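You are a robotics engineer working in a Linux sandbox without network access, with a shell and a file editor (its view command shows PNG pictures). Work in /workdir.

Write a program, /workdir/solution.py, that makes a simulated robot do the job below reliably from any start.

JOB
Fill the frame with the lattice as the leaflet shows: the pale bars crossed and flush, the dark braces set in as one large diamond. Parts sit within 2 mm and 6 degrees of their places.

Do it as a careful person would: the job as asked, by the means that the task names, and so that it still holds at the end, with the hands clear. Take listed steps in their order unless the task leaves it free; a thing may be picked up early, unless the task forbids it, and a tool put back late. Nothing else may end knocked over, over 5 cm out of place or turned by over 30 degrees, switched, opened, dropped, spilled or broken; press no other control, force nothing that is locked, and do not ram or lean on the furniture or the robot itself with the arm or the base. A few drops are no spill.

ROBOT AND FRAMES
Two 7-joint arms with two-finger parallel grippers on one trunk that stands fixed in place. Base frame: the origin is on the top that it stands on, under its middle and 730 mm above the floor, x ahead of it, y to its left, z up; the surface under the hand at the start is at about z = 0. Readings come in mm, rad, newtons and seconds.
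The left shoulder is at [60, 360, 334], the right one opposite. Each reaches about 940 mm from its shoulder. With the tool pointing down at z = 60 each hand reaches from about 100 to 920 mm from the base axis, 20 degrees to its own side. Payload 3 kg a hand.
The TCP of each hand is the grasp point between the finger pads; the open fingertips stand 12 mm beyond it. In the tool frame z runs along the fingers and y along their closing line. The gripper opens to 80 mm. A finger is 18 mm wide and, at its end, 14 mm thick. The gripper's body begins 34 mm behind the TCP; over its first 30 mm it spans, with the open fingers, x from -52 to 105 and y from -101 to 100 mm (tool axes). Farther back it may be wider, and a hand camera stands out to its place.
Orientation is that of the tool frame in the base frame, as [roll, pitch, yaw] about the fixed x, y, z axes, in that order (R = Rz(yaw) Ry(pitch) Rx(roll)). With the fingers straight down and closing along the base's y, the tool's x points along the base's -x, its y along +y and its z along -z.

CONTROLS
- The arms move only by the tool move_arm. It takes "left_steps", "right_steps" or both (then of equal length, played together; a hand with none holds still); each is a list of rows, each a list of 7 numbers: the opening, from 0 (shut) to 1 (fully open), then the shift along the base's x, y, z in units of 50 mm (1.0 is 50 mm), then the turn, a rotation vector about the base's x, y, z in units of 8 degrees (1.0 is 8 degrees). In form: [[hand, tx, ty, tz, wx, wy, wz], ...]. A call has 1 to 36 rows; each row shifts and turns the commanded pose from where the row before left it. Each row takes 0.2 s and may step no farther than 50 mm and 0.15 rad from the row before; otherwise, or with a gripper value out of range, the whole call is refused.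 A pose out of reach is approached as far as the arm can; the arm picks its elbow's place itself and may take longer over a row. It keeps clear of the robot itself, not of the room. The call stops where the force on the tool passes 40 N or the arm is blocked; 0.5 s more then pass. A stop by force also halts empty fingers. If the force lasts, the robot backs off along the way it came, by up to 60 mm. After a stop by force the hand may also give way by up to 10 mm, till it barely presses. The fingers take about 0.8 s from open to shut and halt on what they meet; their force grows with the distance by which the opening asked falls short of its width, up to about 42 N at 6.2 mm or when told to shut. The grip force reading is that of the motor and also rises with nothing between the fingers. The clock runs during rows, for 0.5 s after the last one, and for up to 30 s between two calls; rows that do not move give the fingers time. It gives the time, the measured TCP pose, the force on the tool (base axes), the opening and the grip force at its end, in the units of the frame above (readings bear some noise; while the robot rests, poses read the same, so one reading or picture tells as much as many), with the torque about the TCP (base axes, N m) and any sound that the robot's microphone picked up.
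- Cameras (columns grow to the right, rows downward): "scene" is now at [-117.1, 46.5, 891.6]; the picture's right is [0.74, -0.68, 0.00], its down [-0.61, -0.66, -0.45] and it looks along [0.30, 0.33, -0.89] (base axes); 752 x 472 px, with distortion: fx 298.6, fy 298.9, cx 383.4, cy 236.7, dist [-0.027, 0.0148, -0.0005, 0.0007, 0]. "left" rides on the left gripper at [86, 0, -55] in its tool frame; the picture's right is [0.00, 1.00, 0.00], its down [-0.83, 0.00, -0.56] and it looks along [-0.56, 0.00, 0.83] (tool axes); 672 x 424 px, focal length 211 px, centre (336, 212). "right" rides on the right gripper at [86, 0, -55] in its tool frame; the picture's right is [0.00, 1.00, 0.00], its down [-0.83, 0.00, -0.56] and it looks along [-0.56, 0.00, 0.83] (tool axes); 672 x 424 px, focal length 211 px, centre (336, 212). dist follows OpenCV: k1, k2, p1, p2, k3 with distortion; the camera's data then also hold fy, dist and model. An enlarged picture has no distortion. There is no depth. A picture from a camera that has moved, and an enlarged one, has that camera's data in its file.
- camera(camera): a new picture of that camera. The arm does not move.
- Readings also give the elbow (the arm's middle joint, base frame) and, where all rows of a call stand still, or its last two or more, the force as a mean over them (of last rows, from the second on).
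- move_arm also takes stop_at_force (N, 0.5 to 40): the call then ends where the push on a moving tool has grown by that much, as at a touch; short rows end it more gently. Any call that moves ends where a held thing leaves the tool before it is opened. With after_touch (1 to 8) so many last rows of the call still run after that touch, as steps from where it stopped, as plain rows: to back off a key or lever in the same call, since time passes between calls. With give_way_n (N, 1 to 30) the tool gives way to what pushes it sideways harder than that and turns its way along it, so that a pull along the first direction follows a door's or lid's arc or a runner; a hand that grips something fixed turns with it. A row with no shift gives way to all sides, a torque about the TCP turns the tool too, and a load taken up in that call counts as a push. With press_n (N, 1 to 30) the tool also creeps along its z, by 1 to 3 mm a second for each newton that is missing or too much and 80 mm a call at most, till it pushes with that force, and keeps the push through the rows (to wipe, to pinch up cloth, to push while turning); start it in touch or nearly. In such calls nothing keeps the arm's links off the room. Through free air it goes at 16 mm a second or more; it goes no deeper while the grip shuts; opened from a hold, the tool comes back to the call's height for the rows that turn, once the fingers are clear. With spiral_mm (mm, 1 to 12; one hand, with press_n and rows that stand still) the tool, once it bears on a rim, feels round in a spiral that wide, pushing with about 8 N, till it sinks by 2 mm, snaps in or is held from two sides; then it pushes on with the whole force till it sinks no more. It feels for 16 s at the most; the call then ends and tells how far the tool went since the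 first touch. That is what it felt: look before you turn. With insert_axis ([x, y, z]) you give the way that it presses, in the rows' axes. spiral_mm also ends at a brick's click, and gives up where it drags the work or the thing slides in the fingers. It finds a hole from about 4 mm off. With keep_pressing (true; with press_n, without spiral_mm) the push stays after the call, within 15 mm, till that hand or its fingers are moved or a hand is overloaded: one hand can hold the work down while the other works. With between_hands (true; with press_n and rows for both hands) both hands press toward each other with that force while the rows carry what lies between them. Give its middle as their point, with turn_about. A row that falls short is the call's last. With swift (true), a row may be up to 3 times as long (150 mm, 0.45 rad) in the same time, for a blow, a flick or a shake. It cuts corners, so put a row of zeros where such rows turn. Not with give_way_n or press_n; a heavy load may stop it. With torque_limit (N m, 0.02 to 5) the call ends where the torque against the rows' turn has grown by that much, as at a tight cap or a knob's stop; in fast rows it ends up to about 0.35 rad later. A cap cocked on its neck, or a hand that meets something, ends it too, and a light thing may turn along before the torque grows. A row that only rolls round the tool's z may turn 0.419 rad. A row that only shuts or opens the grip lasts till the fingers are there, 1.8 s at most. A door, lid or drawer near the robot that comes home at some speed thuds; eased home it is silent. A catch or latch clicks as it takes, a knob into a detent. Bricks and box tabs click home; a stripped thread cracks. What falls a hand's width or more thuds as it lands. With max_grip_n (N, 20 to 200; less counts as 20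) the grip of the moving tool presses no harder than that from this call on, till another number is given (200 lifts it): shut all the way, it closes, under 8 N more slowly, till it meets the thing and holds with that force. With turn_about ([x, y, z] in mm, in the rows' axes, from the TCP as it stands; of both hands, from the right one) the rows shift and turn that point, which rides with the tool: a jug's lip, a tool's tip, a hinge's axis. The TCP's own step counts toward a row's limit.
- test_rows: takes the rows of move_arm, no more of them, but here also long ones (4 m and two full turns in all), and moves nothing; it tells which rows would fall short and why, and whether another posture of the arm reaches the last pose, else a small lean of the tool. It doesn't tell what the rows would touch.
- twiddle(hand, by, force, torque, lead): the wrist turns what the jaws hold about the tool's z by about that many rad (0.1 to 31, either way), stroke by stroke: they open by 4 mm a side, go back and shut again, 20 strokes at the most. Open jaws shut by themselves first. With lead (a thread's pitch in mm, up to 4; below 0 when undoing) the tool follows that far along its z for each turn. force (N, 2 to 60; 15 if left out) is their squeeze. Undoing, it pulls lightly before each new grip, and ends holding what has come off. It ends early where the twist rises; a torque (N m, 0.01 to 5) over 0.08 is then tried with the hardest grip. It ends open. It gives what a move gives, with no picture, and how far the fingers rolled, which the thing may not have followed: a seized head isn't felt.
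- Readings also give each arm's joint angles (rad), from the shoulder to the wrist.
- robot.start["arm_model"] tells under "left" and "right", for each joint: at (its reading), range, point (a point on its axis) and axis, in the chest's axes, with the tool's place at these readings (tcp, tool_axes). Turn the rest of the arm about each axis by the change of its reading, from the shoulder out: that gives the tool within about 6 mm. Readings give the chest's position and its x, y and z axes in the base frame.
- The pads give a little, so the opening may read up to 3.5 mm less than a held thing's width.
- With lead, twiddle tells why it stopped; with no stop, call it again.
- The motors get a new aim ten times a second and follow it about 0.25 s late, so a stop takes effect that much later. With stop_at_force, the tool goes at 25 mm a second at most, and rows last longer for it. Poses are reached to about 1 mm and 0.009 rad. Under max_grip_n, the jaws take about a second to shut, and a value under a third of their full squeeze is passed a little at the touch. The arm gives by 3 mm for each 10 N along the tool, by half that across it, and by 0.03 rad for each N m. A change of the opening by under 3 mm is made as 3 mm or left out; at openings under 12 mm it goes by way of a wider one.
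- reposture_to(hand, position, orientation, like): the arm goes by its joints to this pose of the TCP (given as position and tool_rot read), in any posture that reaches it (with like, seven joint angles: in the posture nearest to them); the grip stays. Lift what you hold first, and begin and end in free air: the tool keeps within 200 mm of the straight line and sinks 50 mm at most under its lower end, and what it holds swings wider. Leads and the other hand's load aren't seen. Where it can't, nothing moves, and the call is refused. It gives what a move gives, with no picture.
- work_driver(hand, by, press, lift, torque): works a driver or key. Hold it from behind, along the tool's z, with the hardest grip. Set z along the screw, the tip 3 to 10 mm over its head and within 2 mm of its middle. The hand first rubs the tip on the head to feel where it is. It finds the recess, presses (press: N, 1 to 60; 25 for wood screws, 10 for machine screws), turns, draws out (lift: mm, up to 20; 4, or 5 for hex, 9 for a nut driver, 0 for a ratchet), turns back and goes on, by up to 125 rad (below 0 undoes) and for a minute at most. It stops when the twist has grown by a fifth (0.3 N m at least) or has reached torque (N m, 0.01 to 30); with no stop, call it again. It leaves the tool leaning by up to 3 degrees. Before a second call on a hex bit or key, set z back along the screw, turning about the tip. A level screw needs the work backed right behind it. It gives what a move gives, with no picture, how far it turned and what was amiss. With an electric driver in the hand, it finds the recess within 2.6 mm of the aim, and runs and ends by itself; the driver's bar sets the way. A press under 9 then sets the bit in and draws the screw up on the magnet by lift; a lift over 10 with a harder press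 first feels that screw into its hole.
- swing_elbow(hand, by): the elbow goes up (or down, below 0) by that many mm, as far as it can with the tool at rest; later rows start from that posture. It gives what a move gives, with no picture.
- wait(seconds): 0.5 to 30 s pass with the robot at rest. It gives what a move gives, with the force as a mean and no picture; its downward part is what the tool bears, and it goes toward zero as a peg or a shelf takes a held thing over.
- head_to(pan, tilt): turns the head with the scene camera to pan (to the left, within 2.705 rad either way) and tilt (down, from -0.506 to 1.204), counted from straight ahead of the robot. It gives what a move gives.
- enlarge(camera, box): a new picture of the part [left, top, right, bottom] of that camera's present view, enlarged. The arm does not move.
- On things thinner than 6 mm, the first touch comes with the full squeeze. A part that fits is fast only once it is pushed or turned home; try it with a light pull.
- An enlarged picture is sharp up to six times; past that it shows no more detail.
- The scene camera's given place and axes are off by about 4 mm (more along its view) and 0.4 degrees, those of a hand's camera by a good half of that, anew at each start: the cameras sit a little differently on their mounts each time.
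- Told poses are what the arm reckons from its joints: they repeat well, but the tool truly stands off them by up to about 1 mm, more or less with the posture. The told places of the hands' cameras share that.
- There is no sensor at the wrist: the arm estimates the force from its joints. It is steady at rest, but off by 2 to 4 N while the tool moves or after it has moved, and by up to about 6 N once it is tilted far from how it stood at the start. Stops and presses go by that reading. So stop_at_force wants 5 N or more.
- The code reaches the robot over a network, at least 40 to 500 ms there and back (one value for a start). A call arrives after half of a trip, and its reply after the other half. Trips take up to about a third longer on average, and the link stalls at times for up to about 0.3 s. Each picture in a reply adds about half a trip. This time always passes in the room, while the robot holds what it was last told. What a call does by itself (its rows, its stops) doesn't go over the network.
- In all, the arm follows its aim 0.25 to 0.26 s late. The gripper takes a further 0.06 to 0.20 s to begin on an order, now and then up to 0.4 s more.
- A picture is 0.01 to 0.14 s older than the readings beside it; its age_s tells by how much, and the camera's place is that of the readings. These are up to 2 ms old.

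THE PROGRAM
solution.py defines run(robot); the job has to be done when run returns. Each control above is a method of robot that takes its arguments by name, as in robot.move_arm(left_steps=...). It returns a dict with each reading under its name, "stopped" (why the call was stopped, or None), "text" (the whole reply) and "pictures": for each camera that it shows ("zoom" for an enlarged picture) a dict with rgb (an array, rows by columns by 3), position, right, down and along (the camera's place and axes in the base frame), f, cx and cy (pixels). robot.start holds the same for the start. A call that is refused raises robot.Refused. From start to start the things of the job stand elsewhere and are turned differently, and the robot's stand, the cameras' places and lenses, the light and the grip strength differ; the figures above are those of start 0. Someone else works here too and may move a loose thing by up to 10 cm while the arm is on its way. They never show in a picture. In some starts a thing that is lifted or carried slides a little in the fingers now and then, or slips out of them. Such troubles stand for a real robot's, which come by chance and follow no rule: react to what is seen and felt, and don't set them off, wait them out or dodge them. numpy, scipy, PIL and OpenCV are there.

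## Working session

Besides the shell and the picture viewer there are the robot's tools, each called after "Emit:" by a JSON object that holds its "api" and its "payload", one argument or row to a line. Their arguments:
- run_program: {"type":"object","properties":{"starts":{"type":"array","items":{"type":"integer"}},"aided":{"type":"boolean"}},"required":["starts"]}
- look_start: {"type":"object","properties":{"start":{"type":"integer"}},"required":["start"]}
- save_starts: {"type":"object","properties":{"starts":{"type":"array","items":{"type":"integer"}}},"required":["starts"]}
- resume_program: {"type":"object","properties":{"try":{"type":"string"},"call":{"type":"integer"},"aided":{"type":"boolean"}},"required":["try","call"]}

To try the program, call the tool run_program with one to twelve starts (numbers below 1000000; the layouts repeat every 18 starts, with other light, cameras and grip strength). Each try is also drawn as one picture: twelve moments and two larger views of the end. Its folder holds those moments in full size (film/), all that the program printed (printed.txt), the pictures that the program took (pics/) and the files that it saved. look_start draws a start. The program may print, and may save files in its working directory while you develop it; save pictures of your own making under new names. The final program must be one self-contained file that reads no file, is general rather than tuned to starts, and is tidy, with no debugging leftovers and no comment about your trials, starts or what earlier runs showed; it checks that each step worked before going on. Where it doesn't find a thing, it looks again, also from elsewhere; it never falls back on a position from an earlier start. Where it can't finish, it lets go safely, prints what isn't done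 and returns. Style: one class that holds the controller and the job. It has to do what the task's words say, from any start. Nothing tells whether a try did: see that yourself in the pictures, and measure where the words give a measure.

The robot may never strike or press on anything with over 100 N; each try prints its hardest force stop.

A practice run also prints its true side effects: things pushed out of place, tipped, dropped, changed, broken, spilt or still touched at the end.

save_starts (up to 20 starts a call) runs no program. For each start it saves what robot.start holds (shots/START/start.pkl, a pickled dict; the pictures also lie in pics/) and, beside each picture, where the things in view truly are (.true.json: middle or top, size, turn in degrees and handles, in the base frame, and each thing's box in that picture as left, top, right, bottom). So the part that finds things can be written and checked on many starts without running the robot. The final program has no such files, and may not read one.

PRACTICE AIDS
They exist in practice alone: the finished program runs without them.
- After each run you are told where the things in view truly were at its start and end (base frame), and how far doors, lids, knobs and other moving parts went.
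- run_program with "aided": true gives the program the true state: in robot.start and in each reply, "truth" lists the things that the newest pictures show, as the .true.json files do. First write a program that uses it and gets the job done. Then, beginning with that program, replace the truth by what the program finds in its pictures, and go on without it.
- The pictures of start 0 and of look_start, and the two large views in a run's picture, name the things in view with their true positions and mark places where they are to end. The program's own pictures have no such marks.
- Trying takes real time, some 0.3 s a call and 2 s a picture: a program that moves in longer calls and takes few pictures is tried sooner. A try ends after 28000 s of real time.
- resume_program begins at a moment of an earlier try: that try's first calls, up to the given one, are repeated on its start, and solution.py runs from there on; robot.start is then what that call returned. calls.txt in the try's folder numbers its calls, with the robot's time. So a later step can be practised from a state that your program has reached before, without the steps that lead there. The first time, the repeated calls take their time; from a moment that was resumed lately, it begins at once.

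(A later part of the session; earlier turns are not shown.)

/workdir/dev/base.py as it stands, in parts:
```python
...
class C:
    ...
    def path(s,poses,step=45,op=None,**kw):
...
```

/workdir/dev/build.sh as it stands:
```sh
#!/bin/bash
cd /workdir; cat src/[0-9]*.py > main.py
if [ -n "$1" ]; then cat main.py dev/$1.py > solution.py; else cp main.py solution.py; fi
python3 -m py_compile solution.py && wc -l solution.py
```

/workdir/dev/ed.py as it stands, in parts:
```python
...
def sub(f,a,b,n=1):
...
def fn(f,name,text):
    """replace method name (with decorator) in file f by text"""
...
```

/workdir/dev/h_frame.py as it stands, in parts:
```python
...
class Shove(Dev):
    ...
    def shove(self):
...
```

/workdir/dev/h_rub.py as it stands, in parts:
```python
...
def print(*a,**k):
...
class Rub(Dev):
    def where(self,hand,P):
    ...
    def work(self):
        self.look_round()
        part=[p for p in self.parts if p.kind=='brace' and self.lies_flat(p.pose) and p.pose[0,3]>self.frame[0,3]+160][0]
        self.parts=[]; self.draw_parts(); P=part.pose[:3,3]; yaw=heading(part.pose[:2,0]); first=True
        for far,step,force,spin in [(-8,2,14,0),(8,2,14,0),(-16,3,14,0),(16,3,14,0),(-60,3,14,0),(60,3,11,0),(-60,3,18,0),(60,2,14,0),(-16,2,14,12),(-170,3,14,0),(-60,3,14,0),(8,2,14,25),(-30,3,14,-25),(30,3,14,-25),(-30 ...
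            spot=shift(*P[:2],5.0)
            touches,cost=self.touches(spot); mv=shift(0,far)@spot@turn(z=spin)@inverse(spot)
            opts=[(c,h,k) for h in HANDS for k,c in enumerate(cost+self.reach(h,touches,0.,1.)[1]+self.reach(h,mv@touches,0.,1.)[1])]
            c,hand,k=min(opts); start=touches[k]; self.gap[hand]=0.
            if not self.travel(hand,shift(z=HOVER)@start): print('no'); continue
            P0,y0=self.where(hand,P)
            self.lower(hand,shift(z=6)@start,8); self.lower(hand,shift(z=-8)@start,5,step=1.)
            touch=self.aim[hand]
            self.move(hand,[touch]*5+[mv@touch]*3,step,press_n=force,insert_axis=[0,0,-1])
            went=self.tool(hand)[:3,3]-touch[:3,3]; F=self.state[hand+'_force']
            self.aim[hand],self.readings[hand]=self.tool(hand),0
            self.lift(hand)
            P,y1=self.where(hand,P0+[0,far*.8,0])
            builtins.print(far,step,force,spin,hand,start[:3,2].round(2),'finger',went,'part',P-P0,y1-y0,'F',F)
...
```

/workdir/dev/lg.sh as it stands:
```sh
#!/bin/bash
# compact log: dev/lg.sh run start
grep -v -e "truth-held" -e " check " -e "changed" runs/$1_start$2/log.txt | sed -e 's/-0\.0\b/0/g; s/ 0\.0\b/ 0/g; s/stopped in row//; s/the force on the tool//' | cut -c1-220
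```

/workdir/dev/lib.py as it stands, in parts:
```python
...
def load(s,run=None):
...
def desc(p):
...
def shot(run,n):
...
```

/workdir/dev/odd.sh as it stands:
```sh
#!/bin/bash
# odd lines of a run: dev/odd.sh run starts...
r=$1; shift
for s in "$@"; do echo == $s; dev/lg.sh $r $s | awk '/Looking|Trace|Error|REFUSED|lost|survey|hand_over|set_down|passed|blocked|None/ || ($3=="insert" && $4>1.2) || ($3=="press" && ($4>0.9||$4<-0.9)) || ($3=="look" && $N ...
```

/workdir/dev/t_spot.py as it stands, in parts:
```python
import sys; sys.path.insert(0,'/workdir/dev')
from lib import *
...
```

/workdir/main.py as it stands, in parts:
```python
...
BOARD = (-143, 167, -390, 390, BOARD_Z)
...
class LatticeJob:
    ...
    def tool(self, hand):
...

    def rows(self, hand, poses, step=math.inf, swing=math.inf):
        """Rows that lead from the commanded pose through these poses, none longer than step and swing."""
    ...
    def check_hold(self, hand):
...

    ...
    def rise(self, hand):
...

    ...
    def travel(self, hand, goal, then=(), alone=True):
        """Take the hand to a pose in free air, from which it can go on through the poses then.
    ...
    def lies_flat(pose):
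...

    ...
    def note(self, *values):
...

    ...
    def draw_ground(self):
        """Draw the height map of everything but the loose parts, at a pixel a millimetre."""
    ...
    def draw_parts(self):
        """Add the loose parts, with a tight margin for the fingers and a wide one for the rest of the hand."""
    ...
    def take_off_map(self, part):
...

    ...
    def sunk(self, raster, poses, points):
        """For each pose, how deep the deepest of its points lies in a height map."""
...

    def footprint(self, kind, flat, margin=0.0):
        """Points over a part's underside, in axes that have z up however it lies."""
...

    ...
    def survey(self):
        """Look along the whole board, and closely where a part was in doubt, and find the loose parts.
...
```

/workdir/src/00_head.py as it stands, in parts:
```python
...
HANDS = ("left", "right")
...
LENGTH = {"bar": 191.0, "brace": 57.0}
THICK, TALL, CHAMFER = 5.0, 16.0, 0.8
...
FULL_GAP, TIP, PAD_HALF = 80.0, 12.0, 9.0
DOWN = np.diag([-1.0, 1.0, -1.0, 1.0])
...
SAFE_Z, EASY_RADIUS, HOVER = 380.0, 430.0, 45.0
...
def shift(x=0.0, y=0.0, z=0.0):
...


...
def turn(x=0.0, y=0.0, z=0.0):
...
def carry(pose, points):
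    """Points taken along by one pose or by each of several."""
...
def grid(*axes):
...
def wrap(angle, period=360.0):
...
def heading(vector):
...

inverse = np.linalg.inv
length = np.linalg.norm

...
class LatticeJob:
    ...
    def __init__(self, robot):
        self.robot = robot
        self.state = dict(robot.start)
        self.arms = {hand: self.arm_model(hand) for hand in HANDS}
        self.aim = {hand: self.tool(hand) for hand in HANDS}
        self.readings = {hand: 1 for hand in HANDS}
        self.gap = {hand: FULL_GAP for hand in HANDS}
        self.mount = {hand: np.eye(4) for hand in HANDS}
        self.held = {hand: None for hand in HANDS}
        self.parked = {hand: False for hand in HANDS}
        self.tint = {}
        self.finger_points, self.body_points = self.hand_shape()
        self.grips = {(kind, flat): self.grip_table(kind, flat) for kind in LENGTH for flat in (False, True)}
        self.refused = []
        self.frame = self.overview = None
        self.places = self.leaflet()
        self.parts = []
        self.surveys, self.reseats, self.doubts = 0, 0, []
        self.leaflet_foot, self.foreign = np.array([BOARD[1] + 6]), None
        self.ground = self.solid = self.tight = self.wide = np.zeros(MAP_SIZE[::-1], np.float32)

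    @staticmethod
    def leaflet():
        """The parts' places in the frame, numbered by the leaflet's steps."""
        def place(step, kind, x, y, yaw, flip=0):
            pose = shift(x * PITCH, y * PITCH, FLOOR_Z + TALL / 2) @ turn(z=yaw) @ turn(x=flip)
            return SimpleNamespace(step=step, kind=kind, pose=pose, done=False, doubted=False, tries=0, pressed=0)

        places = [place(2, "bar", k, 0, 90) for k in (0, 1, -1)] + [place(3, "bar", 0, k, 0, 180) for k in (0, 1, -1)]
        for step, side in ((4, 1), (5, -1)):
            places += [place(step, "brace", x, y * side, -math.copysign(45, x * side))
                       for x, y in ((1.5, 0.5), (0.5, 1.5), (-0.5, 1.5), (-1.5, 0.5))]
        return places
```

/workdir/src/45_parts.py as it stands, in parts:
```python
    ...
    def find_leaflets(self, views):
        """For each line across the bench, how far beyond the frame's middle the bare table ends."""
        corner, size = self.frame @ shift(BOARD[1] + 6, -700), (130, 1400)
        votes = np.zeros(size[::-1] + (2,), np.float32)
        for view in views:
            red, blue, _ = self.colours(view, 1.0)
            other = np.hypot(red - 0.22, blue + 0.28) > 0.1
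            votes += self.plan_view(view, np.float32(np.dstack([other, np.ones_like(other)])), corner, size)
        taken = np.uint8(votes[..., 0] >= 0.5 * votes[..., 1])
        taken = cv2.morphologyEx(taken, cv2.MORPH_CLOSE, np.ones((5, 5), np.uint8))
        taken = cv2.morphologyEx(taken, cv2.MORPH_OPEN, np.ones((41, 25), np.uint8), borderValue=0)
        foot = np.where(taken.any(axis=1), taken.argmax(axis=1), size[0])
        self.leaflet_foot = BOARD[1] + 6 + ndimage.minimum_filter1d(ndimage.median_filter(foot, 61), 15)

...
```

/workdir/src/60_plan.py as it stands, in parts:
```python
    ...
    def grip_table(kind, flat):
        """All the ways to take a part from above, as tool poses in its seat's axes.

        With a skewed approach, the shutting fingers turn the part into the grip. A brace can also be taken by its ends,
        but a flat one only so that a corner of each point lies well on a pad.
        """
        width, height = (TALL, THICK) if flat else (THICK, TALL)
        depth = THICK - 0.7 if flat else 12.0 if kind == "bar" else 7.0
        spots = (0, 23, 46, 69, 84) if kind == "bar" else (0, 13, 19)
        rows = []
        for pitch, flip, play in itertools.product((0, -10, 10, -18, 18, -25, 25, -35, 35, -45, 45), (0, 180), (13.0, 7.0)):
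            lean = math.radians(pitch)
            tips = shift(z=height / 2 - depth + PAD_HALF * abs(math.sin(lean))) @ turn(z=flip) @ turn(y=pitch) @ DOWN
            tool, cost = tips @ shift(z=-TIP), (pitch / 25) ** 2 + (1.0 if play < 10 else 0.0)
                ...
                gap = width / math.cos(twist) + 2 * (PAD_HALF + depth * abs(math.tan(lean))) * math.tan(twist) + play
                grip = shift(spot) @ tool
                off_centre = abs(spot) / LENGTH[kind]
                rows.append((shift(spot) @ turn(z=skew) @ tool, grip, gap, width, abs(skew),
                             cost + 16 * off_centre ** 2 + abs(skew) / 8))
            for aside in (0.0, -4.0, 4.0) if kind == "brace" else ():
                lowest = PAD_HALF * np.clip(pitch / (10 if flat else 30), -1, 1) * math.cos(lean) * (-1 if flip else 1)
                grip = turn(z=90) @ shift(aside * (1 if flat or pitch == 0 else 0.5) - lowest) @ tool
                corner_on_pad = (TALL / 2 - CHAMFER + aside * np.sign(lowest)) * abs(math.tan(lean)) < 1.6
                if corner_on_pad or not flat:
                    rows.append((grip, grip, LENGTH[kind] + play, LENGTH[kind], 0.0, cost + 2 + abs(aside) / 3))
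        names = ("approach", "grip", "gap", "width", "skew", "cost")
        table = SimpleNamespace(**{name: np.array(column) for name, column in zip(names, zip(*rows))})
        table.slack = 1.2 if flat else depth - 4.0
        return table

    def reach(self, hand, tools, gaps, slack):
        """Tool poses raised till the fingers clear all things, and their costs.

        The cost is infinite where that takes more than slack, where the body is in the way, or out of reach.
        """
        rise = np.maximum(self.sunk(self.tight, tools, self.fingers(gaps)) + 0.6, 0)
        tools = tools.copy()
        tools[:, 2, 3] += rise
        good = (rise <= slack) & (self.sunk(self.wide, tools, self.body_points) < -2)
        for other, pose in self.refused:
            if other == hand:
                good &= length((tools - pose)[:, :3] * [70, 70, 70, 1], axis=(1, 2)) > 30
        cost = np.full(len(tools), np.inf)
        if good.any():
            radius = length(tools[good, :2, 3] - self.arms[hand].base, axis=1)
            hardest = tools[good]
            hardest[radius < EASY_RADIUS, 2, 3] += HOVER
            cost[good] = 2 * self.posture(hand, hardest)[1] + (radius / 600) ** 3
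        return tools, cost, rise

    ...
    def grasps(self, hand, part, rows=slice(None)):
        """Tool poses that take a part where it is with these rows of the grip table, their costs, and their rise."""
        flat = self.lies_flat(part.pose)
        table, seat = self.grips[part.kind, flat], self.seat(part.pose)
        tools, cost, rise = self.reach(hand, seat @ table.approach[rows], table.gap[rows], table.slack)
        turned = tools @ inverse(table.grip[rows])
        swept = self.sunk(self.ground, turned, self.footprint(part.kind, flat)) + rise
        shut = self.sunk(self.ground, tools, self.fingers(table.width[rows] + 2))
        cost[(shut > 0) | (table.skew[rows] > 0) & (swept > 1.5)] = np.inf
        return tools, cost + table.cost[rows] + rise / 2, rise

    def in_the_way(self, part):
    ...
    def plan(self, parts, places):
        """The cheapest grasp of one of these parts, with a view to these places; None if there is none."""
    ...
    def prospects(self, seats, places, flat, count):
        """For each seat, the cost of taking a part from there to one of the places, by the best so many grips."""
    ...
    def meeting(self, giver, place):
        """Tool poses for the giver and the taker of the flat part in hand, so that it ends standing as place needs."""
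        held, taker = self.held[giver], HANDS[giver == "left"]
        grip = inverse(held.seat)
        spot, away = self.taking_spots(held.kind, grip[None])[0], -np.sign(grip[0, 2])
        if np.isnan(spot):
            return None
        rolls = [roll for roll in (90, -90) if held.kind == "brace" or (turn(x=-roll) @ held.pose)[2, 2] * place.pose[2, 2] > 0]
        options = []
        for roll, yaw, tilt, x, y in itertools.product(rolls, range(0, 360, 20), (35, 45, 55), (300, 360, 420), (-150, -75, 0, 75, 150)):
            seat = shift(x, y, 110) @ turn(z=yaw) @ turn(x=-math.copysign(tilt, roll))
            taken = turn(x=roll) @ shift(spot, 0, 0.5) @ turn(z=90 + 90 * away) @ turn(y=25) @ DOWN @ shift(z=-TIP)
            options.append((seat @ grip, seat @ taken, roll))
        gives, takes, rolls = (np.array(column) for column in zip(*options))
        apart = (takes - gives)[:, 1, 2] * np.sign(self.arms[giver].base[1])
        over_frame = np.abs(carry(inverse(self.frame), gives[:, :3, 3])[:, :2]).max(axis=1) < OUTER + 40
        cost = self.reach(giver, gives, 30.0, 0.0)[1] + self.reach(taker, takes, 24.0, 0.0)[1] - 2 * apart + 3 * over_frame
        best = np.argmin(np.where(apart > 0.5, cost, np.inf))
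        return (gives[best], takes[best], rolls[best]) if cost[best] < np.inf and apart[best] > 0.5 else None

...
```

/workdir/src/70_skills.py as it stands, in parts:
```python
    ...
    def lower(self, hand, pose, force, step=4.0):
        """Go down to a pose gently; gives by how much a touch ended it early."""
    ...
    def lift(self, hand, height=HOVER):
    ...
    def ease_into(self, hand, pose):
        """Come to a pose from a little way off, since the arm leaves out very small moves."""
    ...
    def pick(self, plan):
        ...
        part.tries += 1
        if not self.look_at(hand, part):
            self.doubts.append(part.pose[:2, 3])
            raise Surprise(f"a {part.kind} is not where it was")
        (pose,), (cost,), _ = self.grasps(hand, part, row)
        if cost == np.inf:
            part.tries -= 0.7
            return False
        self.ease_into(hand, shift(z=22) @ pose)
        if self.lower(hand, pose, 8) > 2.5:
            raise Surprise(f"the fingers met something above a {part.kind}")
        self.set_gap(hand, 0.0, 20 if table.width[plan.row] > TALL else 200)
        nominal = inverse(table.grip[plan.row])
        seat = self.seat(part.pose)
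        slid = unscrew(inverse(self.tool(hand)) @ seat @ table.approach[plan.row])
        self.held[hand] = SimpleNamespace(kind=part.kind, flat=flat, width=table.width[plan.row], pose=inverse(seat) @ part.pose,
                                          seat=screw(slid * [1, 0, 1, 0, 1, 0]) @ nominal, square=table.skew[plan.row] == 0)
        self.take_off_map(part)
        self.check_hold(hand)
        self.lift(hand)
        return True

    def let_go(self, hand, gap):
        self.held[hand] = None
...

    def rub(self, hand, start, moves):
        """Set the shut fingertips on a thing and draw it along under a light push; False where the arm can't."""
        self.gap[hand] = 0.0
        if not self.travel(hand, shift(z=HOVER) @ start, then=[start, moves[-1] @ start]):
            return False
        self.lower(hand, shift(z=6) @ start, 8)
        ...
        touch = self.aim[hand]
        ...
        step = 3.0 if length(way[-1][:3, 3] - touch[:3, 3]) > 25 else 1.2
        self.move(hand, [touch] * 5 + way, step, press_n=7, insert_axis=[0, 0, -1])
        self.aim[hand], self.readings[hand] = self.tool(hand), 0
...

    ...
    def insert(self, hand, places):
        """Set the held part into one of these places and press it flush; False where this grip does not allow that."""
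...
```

```bash
cd /workdir && cat dev/ed.py && grep -c " rub " runs/025*/log.txt runs/039*/log.txt | grep -v ":0" ; python3 - <<'E'
import sys; sys.path.insert(0,'/workdir/dev')
from ed import *
s=open('src/60_plan.py').read()
a=s.index("    @staticmethod\n    def touches(spot):")
s=s[:a]+'''    @staticmethod
    def touches(spot, yaws=range(0, 360, 15), inset=0.0):
        """Tool poses that set the shut fingertips on a spot, turned and leaning in all ways, and the costs of the leans.

        A leaning fingertip has its lowest edge on the spot, or by inset beyond it.
        """
        ways = grid(yaws, (0, -10, 10, -18, 18, -30, 30, -42, 42))
        poses = [spot @ turn(z=yaw) @ shift(inset * np.sign(pitch)) @ turn(y=pitch) @ DOWN
                 @ shift(PAD_HALF * np.sign(pitch), 0, -TIP) for yaw, pitch in ways]
        return np.array(poses), (ways[:, 1] / 18) ** 2

    def behind(self, seat, foot, way):
        """Tool poses with the shut fingertips just off the ground behind a part, square to its way, and their costs."""
        line = shift(*seat[:3, 3]) @ turn(z=heading(way))
        under = carry(inverse(line) @ seat, foot)
        spot = line @ shift(under[np.abs(under[:, 1]) < 16, 0].min() - 19, 0, under[:, 2].min() + 1.3)
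        poses, cost = self.touches(spot, range(0, 360, 90), 4.0)
        return poses, np.where(poses[:, :3, 2] @ line[:3, 0] < 0.2, cost, np.inf)

    def slides(self, part, places):
        """Ways to slide a part to where a grip can take it, best first: hand, first pose, shift, and whether it pushes.

        A push from behind is surer than a rub on top, which the part follows only some of the way.
        Where no single slide helps, the part goes towards the middle of the bench. It must be off the map.
        """
        kind, flat, seat = part.kind, self.lies_flat(part.pose), self.seat(part.pose)
        ways = np.array([far * (self.frame @ turn(z=angle))[:3, 0]
                         for far, angle in grid((12, 25, 45, 75, 115, 165, 225), np.arange(0, 360, 11.25))])
        paths = np.array([[shift(*way * share) @ seat for share in np.linspace(0.1, 1, 10)] for way in ways])
        slim = self.footprint(kind, flat, -2.0)
        free = self.sunk(self.tight, paths, slim).max(axis=1) < max(self.sunk(self.tight, seat, slim), 0) + 1.5
        if not free.any():
            return
        ways, ends = ways[free], paths[free][:, [7, 9]]
        costs = np.minimum(self.prospects(np.concatenate(ends), places, flat, 130), 150).reshape(-1, 2).mean(axis=1)
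        costs += length(ways, axis=1) / 20 + (costs == 150) * length(ends[:, 1, :2, 3] - [300, 0], axis=1) / 5
        spots = grid(np.array([0, -0.2, 0.2, -0.38, 0.38]) * LENGTH[kind], (0, -4, 4), [(THICK if flat else TALL) / 2])
        tops, awkward = (np.concatenate(column) for column in zip(*(self.touches(seat @ shift(*spot)) for spot in spots)))
        on_top = tops, awkward + length(tops[:, :2, 3] - seat[:2, 3], axis=1) * 4 / LENGTH[kind]
        options = [(cost + 30 * (not pushing), way, pushing) for cost, way in zip(costs, ways) for pushing in (True, False)]
        for _, way, pushing in sorted(options, key=lambda option: option[0])[:120]:
            starts, cost = self.behind(seat, self.footprint(kind, flat), way) if pushing else on_top
            way = way * (1 + (5 if pushing else 10) / length(way))
            for share in np.linspace(0, 1, 8 if pushing else 2):
                cost = cost + np.array([self.reach(hand, shift(*way * share) @ starts, 0.0, 0.7)[1] for hand in HANDS]) / 4
            arm, row = np.unravel_index(np.argmin(cost), cost.shape)
            if cost[arm, row] < np.inf:
                yield HANDS[arm], starts[row], shift(*way), pushing
'''
open('src/60_plan.py','w').write(s)
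sub('src/60_plan.py',"""        but a flat one only so that a corner of each point lies well on a pad.
""","""        but a flat one only by fingers that hardly lean, since its points lie just above the ground.
""")
sub('src/60_plan.py',"""                corner_on_pad = (TALL / 2 - CHAMFER + aside * np.sign(lowest)) * abs(math.tan(lean)) < 1.6
                if corner_on_pad or not flat:
                    rows.append((grip, grip, LENGTH[kind] + play, LENGTH[kind], 0.0, cost + 2 + abs(aside) / 3))
""","""                if not flat or abs(pitch) <= 10 and aside * pitch * (-1 if flip else 1) <= 0:
                    rows.append((grip, grip, LENGTH[kind] + play, LENGTH[kind], 0.0,
                                 cost + 2 + abs(aside) / 3 + flat * abs(pitch) / 2))
""")
sub('src/60_plan.py',"""        return tools, cost + table.cost[rows] + rise / 2, rise
""","""        misses = sum(apart(tools, pose) < 10 for pose in self.missed)
        return tools, cost + table.cost[rows] + rise / 2 + np.where(misses < 2, 4 * misses, np.inf), rise
""")
sub('src/60_plan.py',"""        \"\"\"Tool poses that take a part where it is with these rows of the grip table, their costs, and their rise.\"\"\"
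""","""        \"\"\"Tool poses that take a part where it is with these rows of the grip table, their costs, and their rise.

        A grasp that has failed twice is not tried again.
        \"\"\"
""")
sub('src/60_plan.py',"good &= length((tools - pose)[:, :3] * [70, 70, 70, 1], axis=(1, 2)) > 30","good &= apart(tools, pose) > 30")
sub('src/60_plan.py',"apart = (takes - gives)","facing = (takes - gives)")
sub('src/60_plan.py',"- 2 * apart +","- 2 * facing +")
sub('src/60_plan.py',"np.where(apart > 0.5","np.where(facing > 0.5")
sub('src/60_plan.py',"and apart[best] > 0.5","and facing[best] > 0.5")
sub('src/00_head.py','''inverse = np.linalg.inv
''','''def apart(poses, pose):
    """How much each of these poses differs from one, with 10 degrees counting about as much as 17 mm."""
    return length((poses - pose)[:, :3] * [70, 70, 70, 1], axis=(1, 2))


inverse = np.linalg.inv
''')
sub('src/00_head.py',"self.refused = []","self.refused, self.missed = [], []")
sub('src/70_skills.py',"""        self.ease_into(hand, shift(z=22) @ pose)
        if self.lower(hand, pose, 8) > 2.5:""","""        self.missed.append(pose)  # till the part is up
        self.ease_into(hand, shift(z=22) @ pose)
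        if self.lower(hand, pose, 8) > 2.5:""")
sub('src/70_skills.py',"""        self.check_hold(hand)
        self.lift(hand)
        return True
""","""        self.check_hold(hand)
        self.lift(hand)
        self.missed.pop()
        return True
""")
sub('src/70_skills.py',"def rub(self, hand, start, moves):","def rub(self, hand, start, moves, force=7):")
sub('src/70_skills.py',"press_n=7,","press_n=force,")
fn('src/70_skills.py','drag','''    def shove(self, hand, start, move):
        """Set the shut fingertips down behind a part and push it along; False where the arm can't."""
        self.gap[hand] = 0.0
        if not self.travel(hand, shift(z=HOVER) @ start, then=[start, move @ start]):
            return False
        self.ease_into(hand, shift(z=22) @ start)
        if self.lower(hand, start, 8) < 2.5:
            self.move(hand, [move @ self.aim[hand]], step=5.0, stop_at_force=8)
        self.note("shove", start[:3, 3], move[:3, 3], self.tool(hand)[:3, 3] - (move @ start)[:3, 3])
        self.lift(hand)
        return True

    def drag(self, parts, places):
        """Slide one of these parts, which no grip can take, out into the open; False where there is no way."""
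        for part in parts:
            self.take_off_map(part)
            ways = list(itertools.islice(self.slides(part, places), 4))
            self.parts.append(part)
            self.draw_parts()
            for hand, start, move, pushing in ways:
                if self.shove(hand, start, move) if pushing else self.rub(hand, start, [move], 11):
                    self.missed.append(start)
                    self.doubts.append((move @ part.pose)[:2, 3])
                    self.survey()
                    return True
        return False
''')
E
grep -n "lowest" src/60_plan.py; dev/build.sh h_log
```

```text
import re
def sub(f,a,b,n=1):
    f='/workdir/'+f
    s=open(f).read(); assert s.count(a)>=1,(f,a); open(f,'w').write(s.replace(a,b) if n==0 else s.replace(a,b,n))
def fn(f,name,text):
    """replace method name (with decorator) in file f by text"""
    f='/workdir/'+f; s=open(f).read()
    m=re.search(r'(    @staticmethod\n)?    def %s\(.*?(?=^    (?:def |@|# ---)|\Z)'%name,s,re.S|re.M); assert m,name
    open(f,'w').write(s[:m.start()]+(text.strip('\n')+'\n\n' if text.strip() else '')+s[m.end():])
runs/039_start117/log.txt:2
runs/039_start121/log.txt:20
31:                lowest = PAD_HALF * np.clip(pitch / (10 if flat else 30), -1, 1) * math.cos(lean) * (-1 if flip else 1)
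32:                grip = turn(z=90) @ shift(aside * (1 if flat or pitch == 0 else 0.5) - lowest) @ tool
197:        A leaning fingertip has its lowest edge on the spot, or by inset beyond it.
1664 solution.py
```

```bash
cd /workdir && python3 - <<'E'
import sys; sys.path.insert(0,'/workdir/dev')
from ed import *
sub('src/60_plan.py',"aside * pitch * (-1 if flip else 1) <= 0","aside * lowest <= 0")
sub('src/60_plan.py',"""        options = [(cost + 30 * (not pushing), way, pushing) for cost, way in zip(costs, ways) for pushing in (True, False)]
""","""        in_vain = [(way, pushing) for where, way, pushing in self.slid if length(where - seat[:3, 3]) < 8]
        options = [(cost + 30 * (not pushing) + 40 * sum(how == pushing and abs(wrap(heading(old) - heading(way))) < 30
                                                         for old, how in in_vain), way, pushing)
                   for cost, way in zip(costs, ways) for pushing in (True, False)]
""")
sub('src/60_plan.py',"""        A push from behind is surer than a rub on top, which the part follows only some of the way.
        Where no single slide helps, the part goes towards the middle of the bench. It must be off the map.
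""","""        A push from behind is surer than a rub on top, and both better than what has left the part where it was.
        Where no single slide is enough, the part goes towards the middle of the bench. It must be off the map.
""")
sub('src/70_skills.py',"self.missed.append(start)","self.slid.append((part.pose[:3, 3], move[:3, 3], pushing))")
sub('src/00_head.py',"self.refused, self.missed = [], []","self.refused, self.missed, self.slid = [], [], []")
E
dev/build.sh h_log; W=150 dev/odd.sh 039 112 113 114 115 116 117 118 119 120 122 123 | grep -v -e hand_over -e set_down; dev/lg.sh 039 117 | grep -B6 -A6 " rub "
cat > /tmp/t.py <<'E'
import sys; sys.path.insert(0,'/workdir/dev')
from lib import *
poses=pickle.load(open('/tmp/poses121.pkl','rb'))
J,v,d=shot('039_start121',46)
first=[p for p in J.parts if p.pose[2,3]<5][0].pose
for pose in [first,poses[56],poses[136],poses[246]]:
    J,v,d=shot('039_start121',56); J.parts=[]; J.draw_ground()
    places=[p for p in J.places if not p.done][-1:]
    part=SimpleNamespace(kind='brace',pose=pose,tries=0)
    for k in range(4):
        J.parts=[part]; J.draw_parts(); pl=J.plan([part],places)
        if pl: print('   plan',desc(part.pose)[:4],pl.hand,round(pl.cost,1),J.grips['brace',True].width[pl.row]); break
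        J.take_off_map(part); t0=time.time()
        r=list(itertools.islice(J.slides(part,places),4))
        for h,st,mv,pu in r[:2]: print(desc(part.pose)[:4],h,'push' if pu else 'rub',mv[:2,3].round(),'tip',(st@[0,0,12,1])[:3].round(1),'z',st[:3,2].round(2),'y',st[:3,1].round(2),'%.0fs'%(time.time()-t0))
        if not r: print('none'); break
        part.pose=shift(*r[0][2][:3,3]*.95)@part.pose
E
python3 /tmp/t.py
```

```text
1667 solution.py
== 112
  93 #17 survey (6 8) [342.8 -100.0 0 0 0 -0.1]
 285 #23 insert 5.70 [0.7 0.7 -5.7 0 -0.3 -0.2] (0.40 0.90 3.20) 0.00
 772 #39 look brace [0.2 0.7 0 0 0 -1.2] 0.67
 950 #45 REFUSED left [212.4 -370.2 78.4 -175.6 27.7 15.4]
== 113
  86 #17 survey (6 8) [343.1 -100.2 0 0 0 -0.1]
 633 #35 measure [0.4 -0.4 -0.2 0.1 0.1 0.5] [0.6 0.6 0 0 0 0.2] 0.51 0.37
== 114
  88 #17 survey (6 8) [343.5 -99.3 0 0 0 0.3]
 869 #46 measure [-0.6 0.1 0.3 0 0.1 -0.6] [-0.1 0.3 0 0 0 0.1] 0.64 0.52
== 115
  93 #17 survey (6 8) [342.6 200.6 0 0 0 0.3]
 193 #20    stop left row 7 (left hand): F passed its li [-0.2 0.1 15.5] (1.90 0.50 2.20)
 200 #21 insert 4.40 [-1.8 0.6 -4.0 0 -0.6 -0.1] (0.70 2.30 3.10) 0.00
 211 #22 insert 4.01 [-1.2 0 -3.8 -0.1 -0.2 0] (1.30 1.80 0.30) 0.00
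 216 #22    stop left row 7 (left hand): F passed its li [0.8 -0.6 16.3] (1.10 1.50 0.80)
 223 #23 insert 1.22 [0.2 -0.1 -1.4 -0.1 0 0] (1.50 2.10 0.70) 0.00
 518 #30    stop left row 9 (left hand): F passed its li [0.0 0 10.7] (1.40 -1.00 0.20)
 560 #32 measure [1.2 -0.7 -0.3 0.1 0.2 0.1] [0.2 -0.1 0 0.1 0 0] 0.87 0.71
== 116
  90 #17 survey (6 8) [342.7 0.2 0 0 0 0.1]
== 117
  86 #17 survey (6 8) [344.0 250.5 0 0 0 -0.4]
 241 #21 plan None
 256 #21    stop left row 13 (left hand): F passed its l [11.2 -2.9 -5.6] (0.10 0.10 0.10)
 299 #31 survey (4 8) [344.0 250.5 0 0 0 -0.4]
 299 #31 plan None
 386 #41 survey (4 8) [344.0 250.5 0 0 0 -0.4]
== 118
 116 #17 survey (6 8) [344.2 100.3 0 0 0 0.1]
 540 #28    stop left row 8 (left hand): F passed its li [-0.3 -0.3 11.1] (0.50 -0.70 0.80)
 810 #36    stop left row 7 (left hand): F passed its li [0.6 0.2 10.6] (1.10 0.70 0.00)
== 119
  78 #17 survey (6 8) [341.8 -1.3 0 0 0 0.1]
 233 #22 look bar [-18.0 0 0.3 0 -0.1 0] 0.07
Looking again: a bar is not where it was.
 301 #32 survey (4 8) [341.8 -1.3 0 0 0 0.1]
 349 #33    stop right None [16.0 140.1 -126.7] (-1.10 -0.80 -2.30)
 349 #33 REFUSED right [388.1 -190.7 117.5 -35.7 150.0 86.6]
 350 #33    stop right None [15.9 140.3 -127.1] (-1.00 -0.80 -2.20)
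 378 #33 REFUSED right [141.9 -1.0 60.5 113.4 113.4 -25.3]
 378 #33 REFUSED right [142.0 -51.0 60.5 113.4 113.4 -25.3]
 382 #33 lost 0.00 16.00 [292.4 -148.9 102.8]
Looking again: the right hand does not hold its bar.
 418 #43 survey (4 8) [341.8 -1.3 0 0 0 0.1]
 948 #63 measure [1.3 1.5 -0.5 0 0 0.4] [2.3 0 -0.1 0 0 0] 0.69 0.71
== 120
  85 #17 survey (6 8) [342.5 -99.5 0 0 0 -0.1]
 478 #29 insert 8.10 [2.3 -0.4 -7.8 -0.1 -0.5 0] (-1.20 2.20 0.00) 0.00
== 122
  85 #17 survey (6 8) [344.0 -0.3 0 0 0 -0.1]
== 123
  93 #17 survey (6 8) [342.3 99.7 0 0 0 -0.1]
 193 #21 measure [0.6 0.2 -0.4 -0.1 -0.1 -0.1] [-0.6 -0.4 0 -0.1 0 -0.4] 0.88 1.00
 198 #21 insert 0.11 [0 -0.6 -0.1 0.2 0 0] (0.00 0.50 1.50) 0.00
 221 #21 press 0.10 -0.28 left 2.98 [345.4 186.4] [368.3 158.9]
 241 #21 press -0.10 -0.09 left 4.46 [341.0 324.6] [364.3 351.8]
 241 #21 plan None
 256 #21    stop left row 13 (left hand): F passed its l [11.2 -2.9 -5.6] (0.10 0.10 0.10)
 256 #21 rub 6.02 [11.2 -2.9 -5.6] (0.10 0.10 0.10)
 299 #31 frame [0.6 -0.2 0.4 0 -0.2 0]
 299 #31 survey (4 8) [344.0 250.5 0 0 0 -0.4]
 299 #31 plan None
 346 #31 rub 5.99 [1.7 0.5 -5.6] (2.80 -1.60 6.60)
 386 #41 frame [0.5 -0.4 0.1 -0.2 0 -0.1]
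 386 #41 survey (4 8) [344.0 250.5 0 0 0 -0.4]
 386 #41 plan (left bar [173.6 530.6 2.5 -70.8 -66.8 66.8] 1495 69.52)
 417 #42 look bar [-1.3 0 0 0 0.2 0] 0.95
 424 #42 hand_over left left
 432 #42 set_down left [146.4 626.8 2.5]
[482.4 367.3   2.5  72.5] left push [   0. -230.] tip [486.9 415.9   4.1] z [ 0.31  0.   -0.95] y [-0.  1.  0.] 1s
[482.4 367.3   2.5  72.5] left push [   0. -170.] tip [486.9 415.9   4.1] z [ 0.31  0.   -0.95] y [-0.  1.  0.] 1s
[482.8 148.8   2.5  72.5] left push [  24. -118.] tip [478.1 196.7   2.9] z [ 0.17  0.03 -0.98] y [-0.2   0.98  0.  ] 2s
[482.8 148.8   2.5  72.5] left push [  33. -167.] tip [478.1 196.7   2.9] z [ 0.17  0.03 -0.98] y [-0.2   0.98  0.  ] 2s
   plan [505.2  37.    2.5  72.5] left 47.7 16.0
[482.3 290.9   2.5  72. ] left push [   0. -230.] tip [486.8 339.5   4.1] z [ 0.31  0.   -0.95] y [-0.  1.  0.] 1s
[482.3 290.9   2.5  72. ] left push [   0. -170.] tip [486.8 339.5   4.1] z [ 0.31  0.   -0.95] y [-0.  1.  0.] 1s
   plan [482.7  72.4   2.5  72. ] left 69.0 16.0
[476.  285.1   2.5  80.2] left push [   0. -230.] tip [480.8 333.6   2.9] z [ 0.17  0.   -0.98] y [-0.  1.  0.] 1s
[476.  285.1   2.5  80.2] left rub [   0. -235.] tip [480.8 284.3   6.6] z [ 0.17 -0.03 -0.98] y [ 0.17  0.99 -0.  ] 1s
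   plan [476.4  66.6   2.5  80.2] left 69.0 57.0
[474.1 273.8   2.5  83.5] left push [ -3. -17.] tip [487.9 320.1   4.1] z [ 0.3  -0.06 -0.95] y [0.19 0.98 0.  ] 1s
[474.1 273.8   2.5  83.5] left push [-3. 17.] tip [488.2 227.1   4.1] z [ 0.3   0.06 -0.95] y [-0.2   0.98  0.  ] 1s
   plan [471.  258.    2.5  83.5] left 72.8 57.0
```

```bash
cd /workdir && python3 - <<'E'
import sys; sys.path.insert(0,'/workdir/dev')
from ed import *
sub('src/45_parts.py',"self.leaflet_foot = BOARD[1] + 6 + ndimage","self.leaflet_foot = BOARD[1] + 3 + ndimage")
sub('src/45_parts.py',"how far beyond the frame's middle the bare table ends.","how far beyond the frame's middle the table is surely bare.")
E
dev/build.sh h_log; dev/lg.sh 039 119 | sed -n 10,32p
```

```text
1667 solution.py
 170 #19 plan (right bar [334.7 268.8 19.0 0 0 90.0] 10 2.12)
 173 #20 look bar [0.1 1.9 0 0 0 0.2] 0.91
 185 #20 level -0.09 (-0.50 -1.20 -2.50)
 186 #21 measure [-0.3 0.3 -0.2 -0.1 0 0.1] [0.6 0.4 0 0 0 0] 0.81 0.99
 191 #21 insert 0.37 [0.1 -0.2 -0.4 -0.1 -0.1 -0.2] (-0.40 -1.80 -0.90) 0.00
 211 #21 press 0.00 -0.58 right 2.62 [295.7 -78.8] [318.8 -106.1]
 230 #21 press 0.00 -0.60 right 2.42 [295.4 69.3] [272.3 96.6]
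 230 #21 plan (right bar [187.4 293.0 10.6 -81.1 -63.1 50.7] 940 49.53)
 233 #22 look bar [-18.0 0 0.3 0 -0.1 0] 0.07
Looking again: a bar is not where it was.
 301 #32 frame [-0.6 -0.5 0.3 -0.2 -0.1 0.3]
 301 #32 survey (4 8) [341.8 -1.3 0 0 0 0.1]
 301 #32 plan (right bar [132.3 257.2 2.0 -73.9 -61.6 61.7] 925 48.23)
 341 #33 look bar [1.0 0 -0.4 0 0 0] 0.89
 349 #33    stop right None [16.0 140.1 -126.7] (-1.10 -0.80 -2.30)
 349 #33 REFUSED right [388.1 -190.7 117.5 -35.7 150.0 86.6]
 350 #33    stop right None [15.9 140.3 -127.1] (-1.00 -0.80 -2.20)
 372 #33 hand_over right right
 378 #33 REFUSED right [141.9 -1.0 60.5 113.4 113.4 -25.3]
 378 #33 REFUSED right [142.0 -51.0 60.5 113.4 113.4 -25.3]
 382 #33 lost 0.00 16.00 [292.4 -148.9 102.8]
Looking again: the right hand does not hold its bar.
 418 #43 frame [-0.4 0.4 0.3 -0.4 -0.3 -0.1]
```

Emit:
{"api": "run_program", "payload": {
  "starts": [121,117,139,135,157,153]
}}

```text
start 121: the program ran to its end; ended at 1782 s after 1082 calls; force stops 0; side effects: none; picture: runs/042_start121/film.png
truly, at the start (base frame, mm): notched bar middle [242.0, 620.0, 19.0], turned -90.0 degrees; notched bar middle [284.0, 620.0, 19.0], turned -90.0 degrees; notched bar middle [326.0, 620.0, 19.0], turned -90.0 degrees; notched bar middle [368.0, 620.0, 19.0], turned -90.0 degrees; notched bar middle [410.0, 620.0, 19.0], turned -90.0 degrees; pointed brace middle [429.0, 67.0, 19.0], turned -45.0 degrees; pointed brace middle [482.0, 367.0, 3.0], turned -107.0 degrees; pointed brace middle [445.0, 176.0, 19.0], turned 23.0 degrees; pointed brace middle [308.0, 212.0, 19.0], turned 164.0 degrees; pointed brace middle [151.0, 12.0, 19.0], turned -146.0 degrees; pointed brace middle [185.0, 116.0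, 19.0], turned 176.0 degrees; pointed brace middle [166.0, 79.0, 19.0], turned 148.0 degrees; pointed brace middle [288.0, 80.0, 19.0], turned 143.0 degrees; lattice panel leaflet middle [593.0, 377.0, 133.0], turned -89.0 degrees; lattice frame middle [293.0, 350.0, 20.0], turned -90.0 degrees; lattice panel parts board middle [305.0, 350.0, 8.0], turned -90.0 degrees
truly, at the end (base frame, mm): 
Done.

start 117: the program ran to its end; ended at 1331 s after 732 calls; force stops 1, the hardest at 40 N; side effects: none; picture: runs/042_start117/film.png
truly, at the start (base frame, mm): notched bar middle [250.0, 520.0, 19.0], turned -90.0 degrees; notched bar middle [334.0, 520.0, 19.0], turned -90.0 degrees; notched bar middle [376.0, 520.0, 19.0], turned -90.0 degrees; notched bar middle [418.0, 520.0, 19.0], turned -90.0 degrees; notched bar middle [460.0, 520.0, 19.0], turned -90.0 degrees; pointed brace middle [237.0, 64.0, 19.0], turned -70.0 degrees; pointed brace middle [490.0, 229.0, 19.0], turned 96.0 degrees; pointed brace middle [381.0, 45.0, 19.0], turned -90.0 degrees; pointed brace middle [518.0, 29.0, 8.0], turned 79.0 degrees; pointed brace middle [390.0, -138.0, 19.0], turned 77.0 degrees; pointed brace middle [479.0, -125.0, 19.0], turned 168.0 degrees; pointed brace middle [337.0, -39.0, 19.0], turned -14.0 degrees; pointed brace middle [339.0, -88.0, 19.0], turned -9.0 degrees; lattice panel leaflet middle [628.0, 320.0, 133.0], turned -91.0 degrees; lattice frame middle [343.0, 250.0, 20.0], turned -90.0 degrees; lattice panel parts board middle [355.0, 250.0, 8.0], turned -90.0 degrees
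truly, at the end (base frame, mm): notched bar middle [344.0, 250.0, 22.0], turned -90.0 degrees; notched bar middle [298.0, 249.0, 22.0], turned 90.0 degrees; notched bar middle [390.0, 250.0, 22.0], turned -90.0 degrees; notched bar middle [344.0, 250.0, 22.0], turned -180.0 degrees; notched bar middle [344.0, 203.0, 22.0], turned -180.0 degrees; notched bar middle [344.0, 296.0, 22.0], turned -180.0 degrees; pointed brace middle [367.0, 319.0, 22.0], turned -45.0 degrees; pointed brace middle [275.0, 226.0, 22.0], turned -45.0 degrees; pointed brace middle [413.0, 273.0, 22.0], turned -44.0 degrees; pointed brace middle [367.0, 180.0, 22.0], turned 45.0 degrees; pointed brace middle [320.0, 319.0, 22.0], turned 45.0 degrees; pointed brace middle [321.0, 180.0, 22.0], turned -45.0 degrees; pointed brace middle [274.0, 273.0, 22.0], turned -135.0 degrees; pointed brace middle [413.0, 227.0, 22.0], turned 45.0 degrees
Done.

start 139: the program ran to its end; ended at 1777 s after 1021 calls; force stops 3, the hardest at 40 N; side effects: none; picture: runs/042_start139/film.png
truly, at the start (base frame, mm): notched bar middle [242.0, 620.0, 19.0], turned -90.0 degrees; notched bar middle [284.0, 620.0, 19.0], turned -90.0 degrees; notched bar middle [326.0, 620.0, 19.0], turned -90.0 degrees; notched bar middle [368.0, 620.0, 19.0], turned -90.0 degrees; notched bar middle [410.0, 620.0, 19.0], turned -90.0 degrees; pointed brace middle [429.0, 67.0, 19.0], turned -45.0 degrees; pointed brace middle [482.0, 367.0, 3.0], turned -107.0 degrees; pointed brace middle [445.0, 176.0, 19.0], turned 23.0 degrees; pointed brace middle [308.0, 212.0, 19.0], turned 164.0 degrees; pointed brace middle [151.0, 12.0, 19.0], turned -146.0 degrees; pointed brace middle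 [185.0, 116.0, 19.0], turned 176.0 degrees; pointed brace middle [166.0, 79.0, 19.0], turned 148.0 degrees; pointed brace middle [288.0, 80.0, 19.0], turned 143.0 degrees; lattice panel leaflet middle [593.0, 377.0, 133.0], turned -89.0 degrees; lattice frame middle [293.0, 350.0, 20.0], turned -90.0 degrees; lattice panel parts board middle [305.0, 350.0, 8.0], turned -90.0 degrees
truly, at the end (base frame, mm): notched bar middle [247.0, 350.0, 22.0], turned -90.0 degrees; notched bar middle [293.0, 350.0, 22.0], turned 90.0 degrees; notched bar middle [339.0, 350.0, 22.0], turned -90.0 degrees; notched bar middle [293.0, 303.0, 22.0], turned 180.0 degrees; notched bar middle [293.0, 350.0, 22.0], turned -180.0 degrees; notched bar middle [293.0, 396.0, 22.0], turned -180.0 degrees; pointed brace middle [316.0, 280.0, 22.0], turned -135.0 degrees; pointed brace middle [224.0, 326.0, 22.0], turned -46.0 degrees; pointed brace middle [362.0, 327.0, 22.0], turned 45.0 degrees; pointed brace middle [316.0, 419.0, 22.0], turned 135.0 degrees; pointed brace middle [224.0, 373.0, 22.0], turned -135.0 degrees; pointed brace middle [270.0, 280.0, 22.0], turned 135.0 degrees; pointed brace middle [270.0, 419.0, 22.0], turned -135.0 degrees; pointed brace middle [362.0, 373.0, 22.0], turned 135.0 degrees
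Done.

start 135: the program ran to its end; ended at 1192 s after 612 calls; force stops 1, the hardest at 40 N; side effects: none; picture: runs/042_start135/film.png
truly, at the start (base frame, mm): notched bar middle [250.0, 520.0, 19.0], turned -90.0 degrees; notched bar middle [334.0, 520.0, 19.0], turned -90.0 degrees; notched bar middle [376.0, 520.0, 19.0], turned -90.0 degrees; notched bar middle [418.0, 520.0, 19.0], turned -90.0 degrees; notched bar middle [460.0, 520.0, 19.0], turned -90.0 degrees; pointed brace middle [237.0, 64.0, 19.0], turned -70.0 degrees; pointed brace middle [490.0, 229.0, 19.0], turned 96.0 degrees; pointed brace middle [381.0, 45.0, 19.0], turned -90.0 degrees; pointed brace middle [518.0, 29.0, 8.0], turned 79.0 degrees; pointed brace middle [390.0, -138.0, 19.0], turned 77.0 degrees; pointed brace middle [479.0, -125.0, 19.0], turned 168.0 degrees; pointed brace middle [337.0, -39.0, 19.0], turned -13.0 degrees; pointed brace middle [339.0, -88.0, 19.0], turned -9.0 degrees; lattice panel leaflet middle [628.0, 321.0, 133.0], turned -91.0 degrees; lattice frame middle [343.0, 250.0, 20.0], turned -90.0 degrees; lattice panel parts board middle [355.0, 250.0, 8.0], turned -90.0 degrees
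truly, at the end (base frame, mm): notched bar middle [343.0, 250.0, 22.0], turned -90.0 degrees; notched bar middle [297.0, 250.0, 22.0], turned 90.0 degrees; notched bar middle [390.0, 250.0, 22.0], turned -90.0 degrees; notched bar middle [343.0, 250.0, 22.0], turned -180.0 degrees; notched bar middle [344.0, 204.0, 22.0], turned -180.0 degrees; notched bar middle [343.0, 297.0, 22.0], turned -180.0 degrees; pointed brace middle [366.0, 320.0, 22.0], turned -45.0 degrees; pointed brace middle [275.0, 227.0, 22.0], turned -46.0 degrees; pointed brace middle [413.0, 274.0, 22.0], turned -45.0 degrees; pointed brace middle [367.0, 181.0, 22.0], turned 46.0 degrees; pointed brace middle [319.0, 320.0, 22.0], turned 46.0 degrees; pointed brace middle [321.0, 181.0, 22.0], turned -45.0 degrees; pointed brace middle [274.0, 273.0, 22.0], turned -135.0 degrees; pointed brace middle [413.0, 228.0, 22.0], turned 45.0 degrees
Done.

start 157: the program ran to its end; ended at 1711 s after 1005 calls; force stops 1, the hardest at 40 N; side effects: none; picture: runs/042_start157/film.png
truly, at the start (base frame, mm): notched bar middle [242.0, 620.0, 19.0], turned -90.0 degrees; notched bar middle [284.0, 620.0, 19.0], turned -90.0 degrees; notched bar middle [326.0, 620.0, 19.0], turned -90.0 degrees; notched bar middle [368.0, 620.0, 19.0], turned -90.0 degrees; notched bar middle [410.0, 620.0, 19.0], turned -90.0 degrees; pointed brace middle [429.0, 67.0, 19.0], turned -45.0 degrees; pointed brace middle [482.0, 367.0, 3.0], turned -107.0 degrees; pointed brace middle [445.0, 176.0, 19.0], turned 23.0 degrees; pointed brace middle [308.0, 212.0, 19.0], turned 164.0 degrees; pointed brace middle [151.0, 12.0, 19.0], turned -146.0 degrees; pointed brace middle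 [185.0, 116.0, 19.0], turned 176.0 degrees; pointed brace middle [166.0, 79.0, 19.0], turned 148.0 degrees; pointed brace middle [288.0, 80.0, 19.0], turned 143.0 degrees; lattice panel leaflet middle [593.0, 377.0, 133.0], turned -89.0 degrees; lattice frame middle [293.0, 350.0, 20.0], turned -90.0 degrees; lattice panel parts board middle [305.0, 350.0, 8.0], turned -90.0 degrees
truly, at the end (base frame, mm): notched bar middle [247.0, 350.0, 22.0], turned -90.0 degrees; notched bar middle [294.0, 350.0, 22.0], turned 90.0 degrees; notched bar middle [340.0, 351.0, 22.0], turned -90.0 degrees; notched bar middle [294.0, 304.0, 22.0], turned -180.0 degrees; notched bar middle [294.0, 351.0, 22.0], turned -180.0 degrees; notched bar middle [293.0, 397.0, 22.0], turned -180.0 degrees; pointed brace middle [317.0, 281.0, 22.0], turned 45.0 degrees; pointed brace middle [225.0, 327.0, 22.0], turned -45.0 degrees; pointed brace middle [363.0, 328.0, 22.0], turned 46.0 degrees; pointed brace middle [316.0, 420.0, 22.0], turned 135.0 degrees; pointed brace middle [224.0, 373.0, 22.0], turned -135.0 degrees; pointed brace middle [271.0, 281.0, 22.0], turned 135.0 degrees; pointed brace middle [270.0, 420.0, 22.0], turned -134.0 degrees; pointed brace middle [363.0, 374.0, 22.0], turned 135.0 degrees
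Done.

start 153: the program ran to its end; ended at 1382 s after 766 calls; force stops 1, the hardest at 40 N; side effects: none; picture: runs/042_start153/film.png
truly, at the start (base frame, mm): notched bar middle [334.0, 520.0, 19.0], turned -90.0 degrees; notched bar middle [376.0, 520.0, 19.0], turned -90.0 degrees; notched bar middle [418.0, 520.0, 19.0], turned -90.0 degrees; notched bar middle [460.0, 520.0, 19.0], turned -90.0 degrees; pointed brace middle [237.0, 64.0, 19.0], turned -70.0 degrees; pointed brace middle [490.0, 229.0, 19.0], turned 96.0 degrees; pointed brace middle [381.0, 45.0, 19.0], turned -90.0 degrees; pointed brace middle [518.0, 29.0, 8.0], turned 79.0 degrees; pointed brace middle [390.0, -138.0, 19.0], turned 77.0 degrees; pointed brace middle [479.0, -125.0, 19.0], turned 168.0 degrees; pointed brace middle [337.0, -39.0, 19.0], turned -13.0 degrees; pointed brace middle [339.0, -88.0, 19.0], turned -9.0 degrees; lattice panel leaflet middle [628.0, 321.0, 133.0], turned -91.0 degrees; lattice frame middle [343.0, 250.0, 20.0], turned -90.0 degrees; lattice panel parts board middle [355.0, 250.0, 8.0], turned -90.0 degrees
truly, at the end (base frame, mm): notched bar middle [390.0, 250.0, 22.0], turned -90.0 degrees; notched bar middle [297.0, 250.0, 22.0], turned 90.0 degrees; notched bar middle [344.0, 250.0, 22.0], turned -90.0 degrees; notched bar middle [343.0, 296.0, 22.0], turned -180.0 degrees; notched bar middle [344.0, 250.0, 22.0], turned -180.0 degrees; notched bar middle [344.0, 204.0, 22.0], turned -180.0 degrees; pointed brace middle [366.0, 320.0, 22.0], turned -45.0 degrees; pointed brace middle [275.0, 227.0, 22.0], turned -46.0 degrees; pointed brace middle [413.0, 274.0, 22.0], turned -45.0 degrees; pointed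 brace middle [367.0, 181.0, 22.0], turned 46.0 degrees; pointed brace middle [320.0, 320.0, 22.0], turned 45.0 degrees; pointed brace middle [321.0, 181.0, 22.0], turned -45.0 degrees; pointed brace middle [274.0, 273.0, 22.0], turned -135.0 degrees; pointed brace middle [413.0, 227.0, 22.0], turned 45.0 degrees
Done.
```

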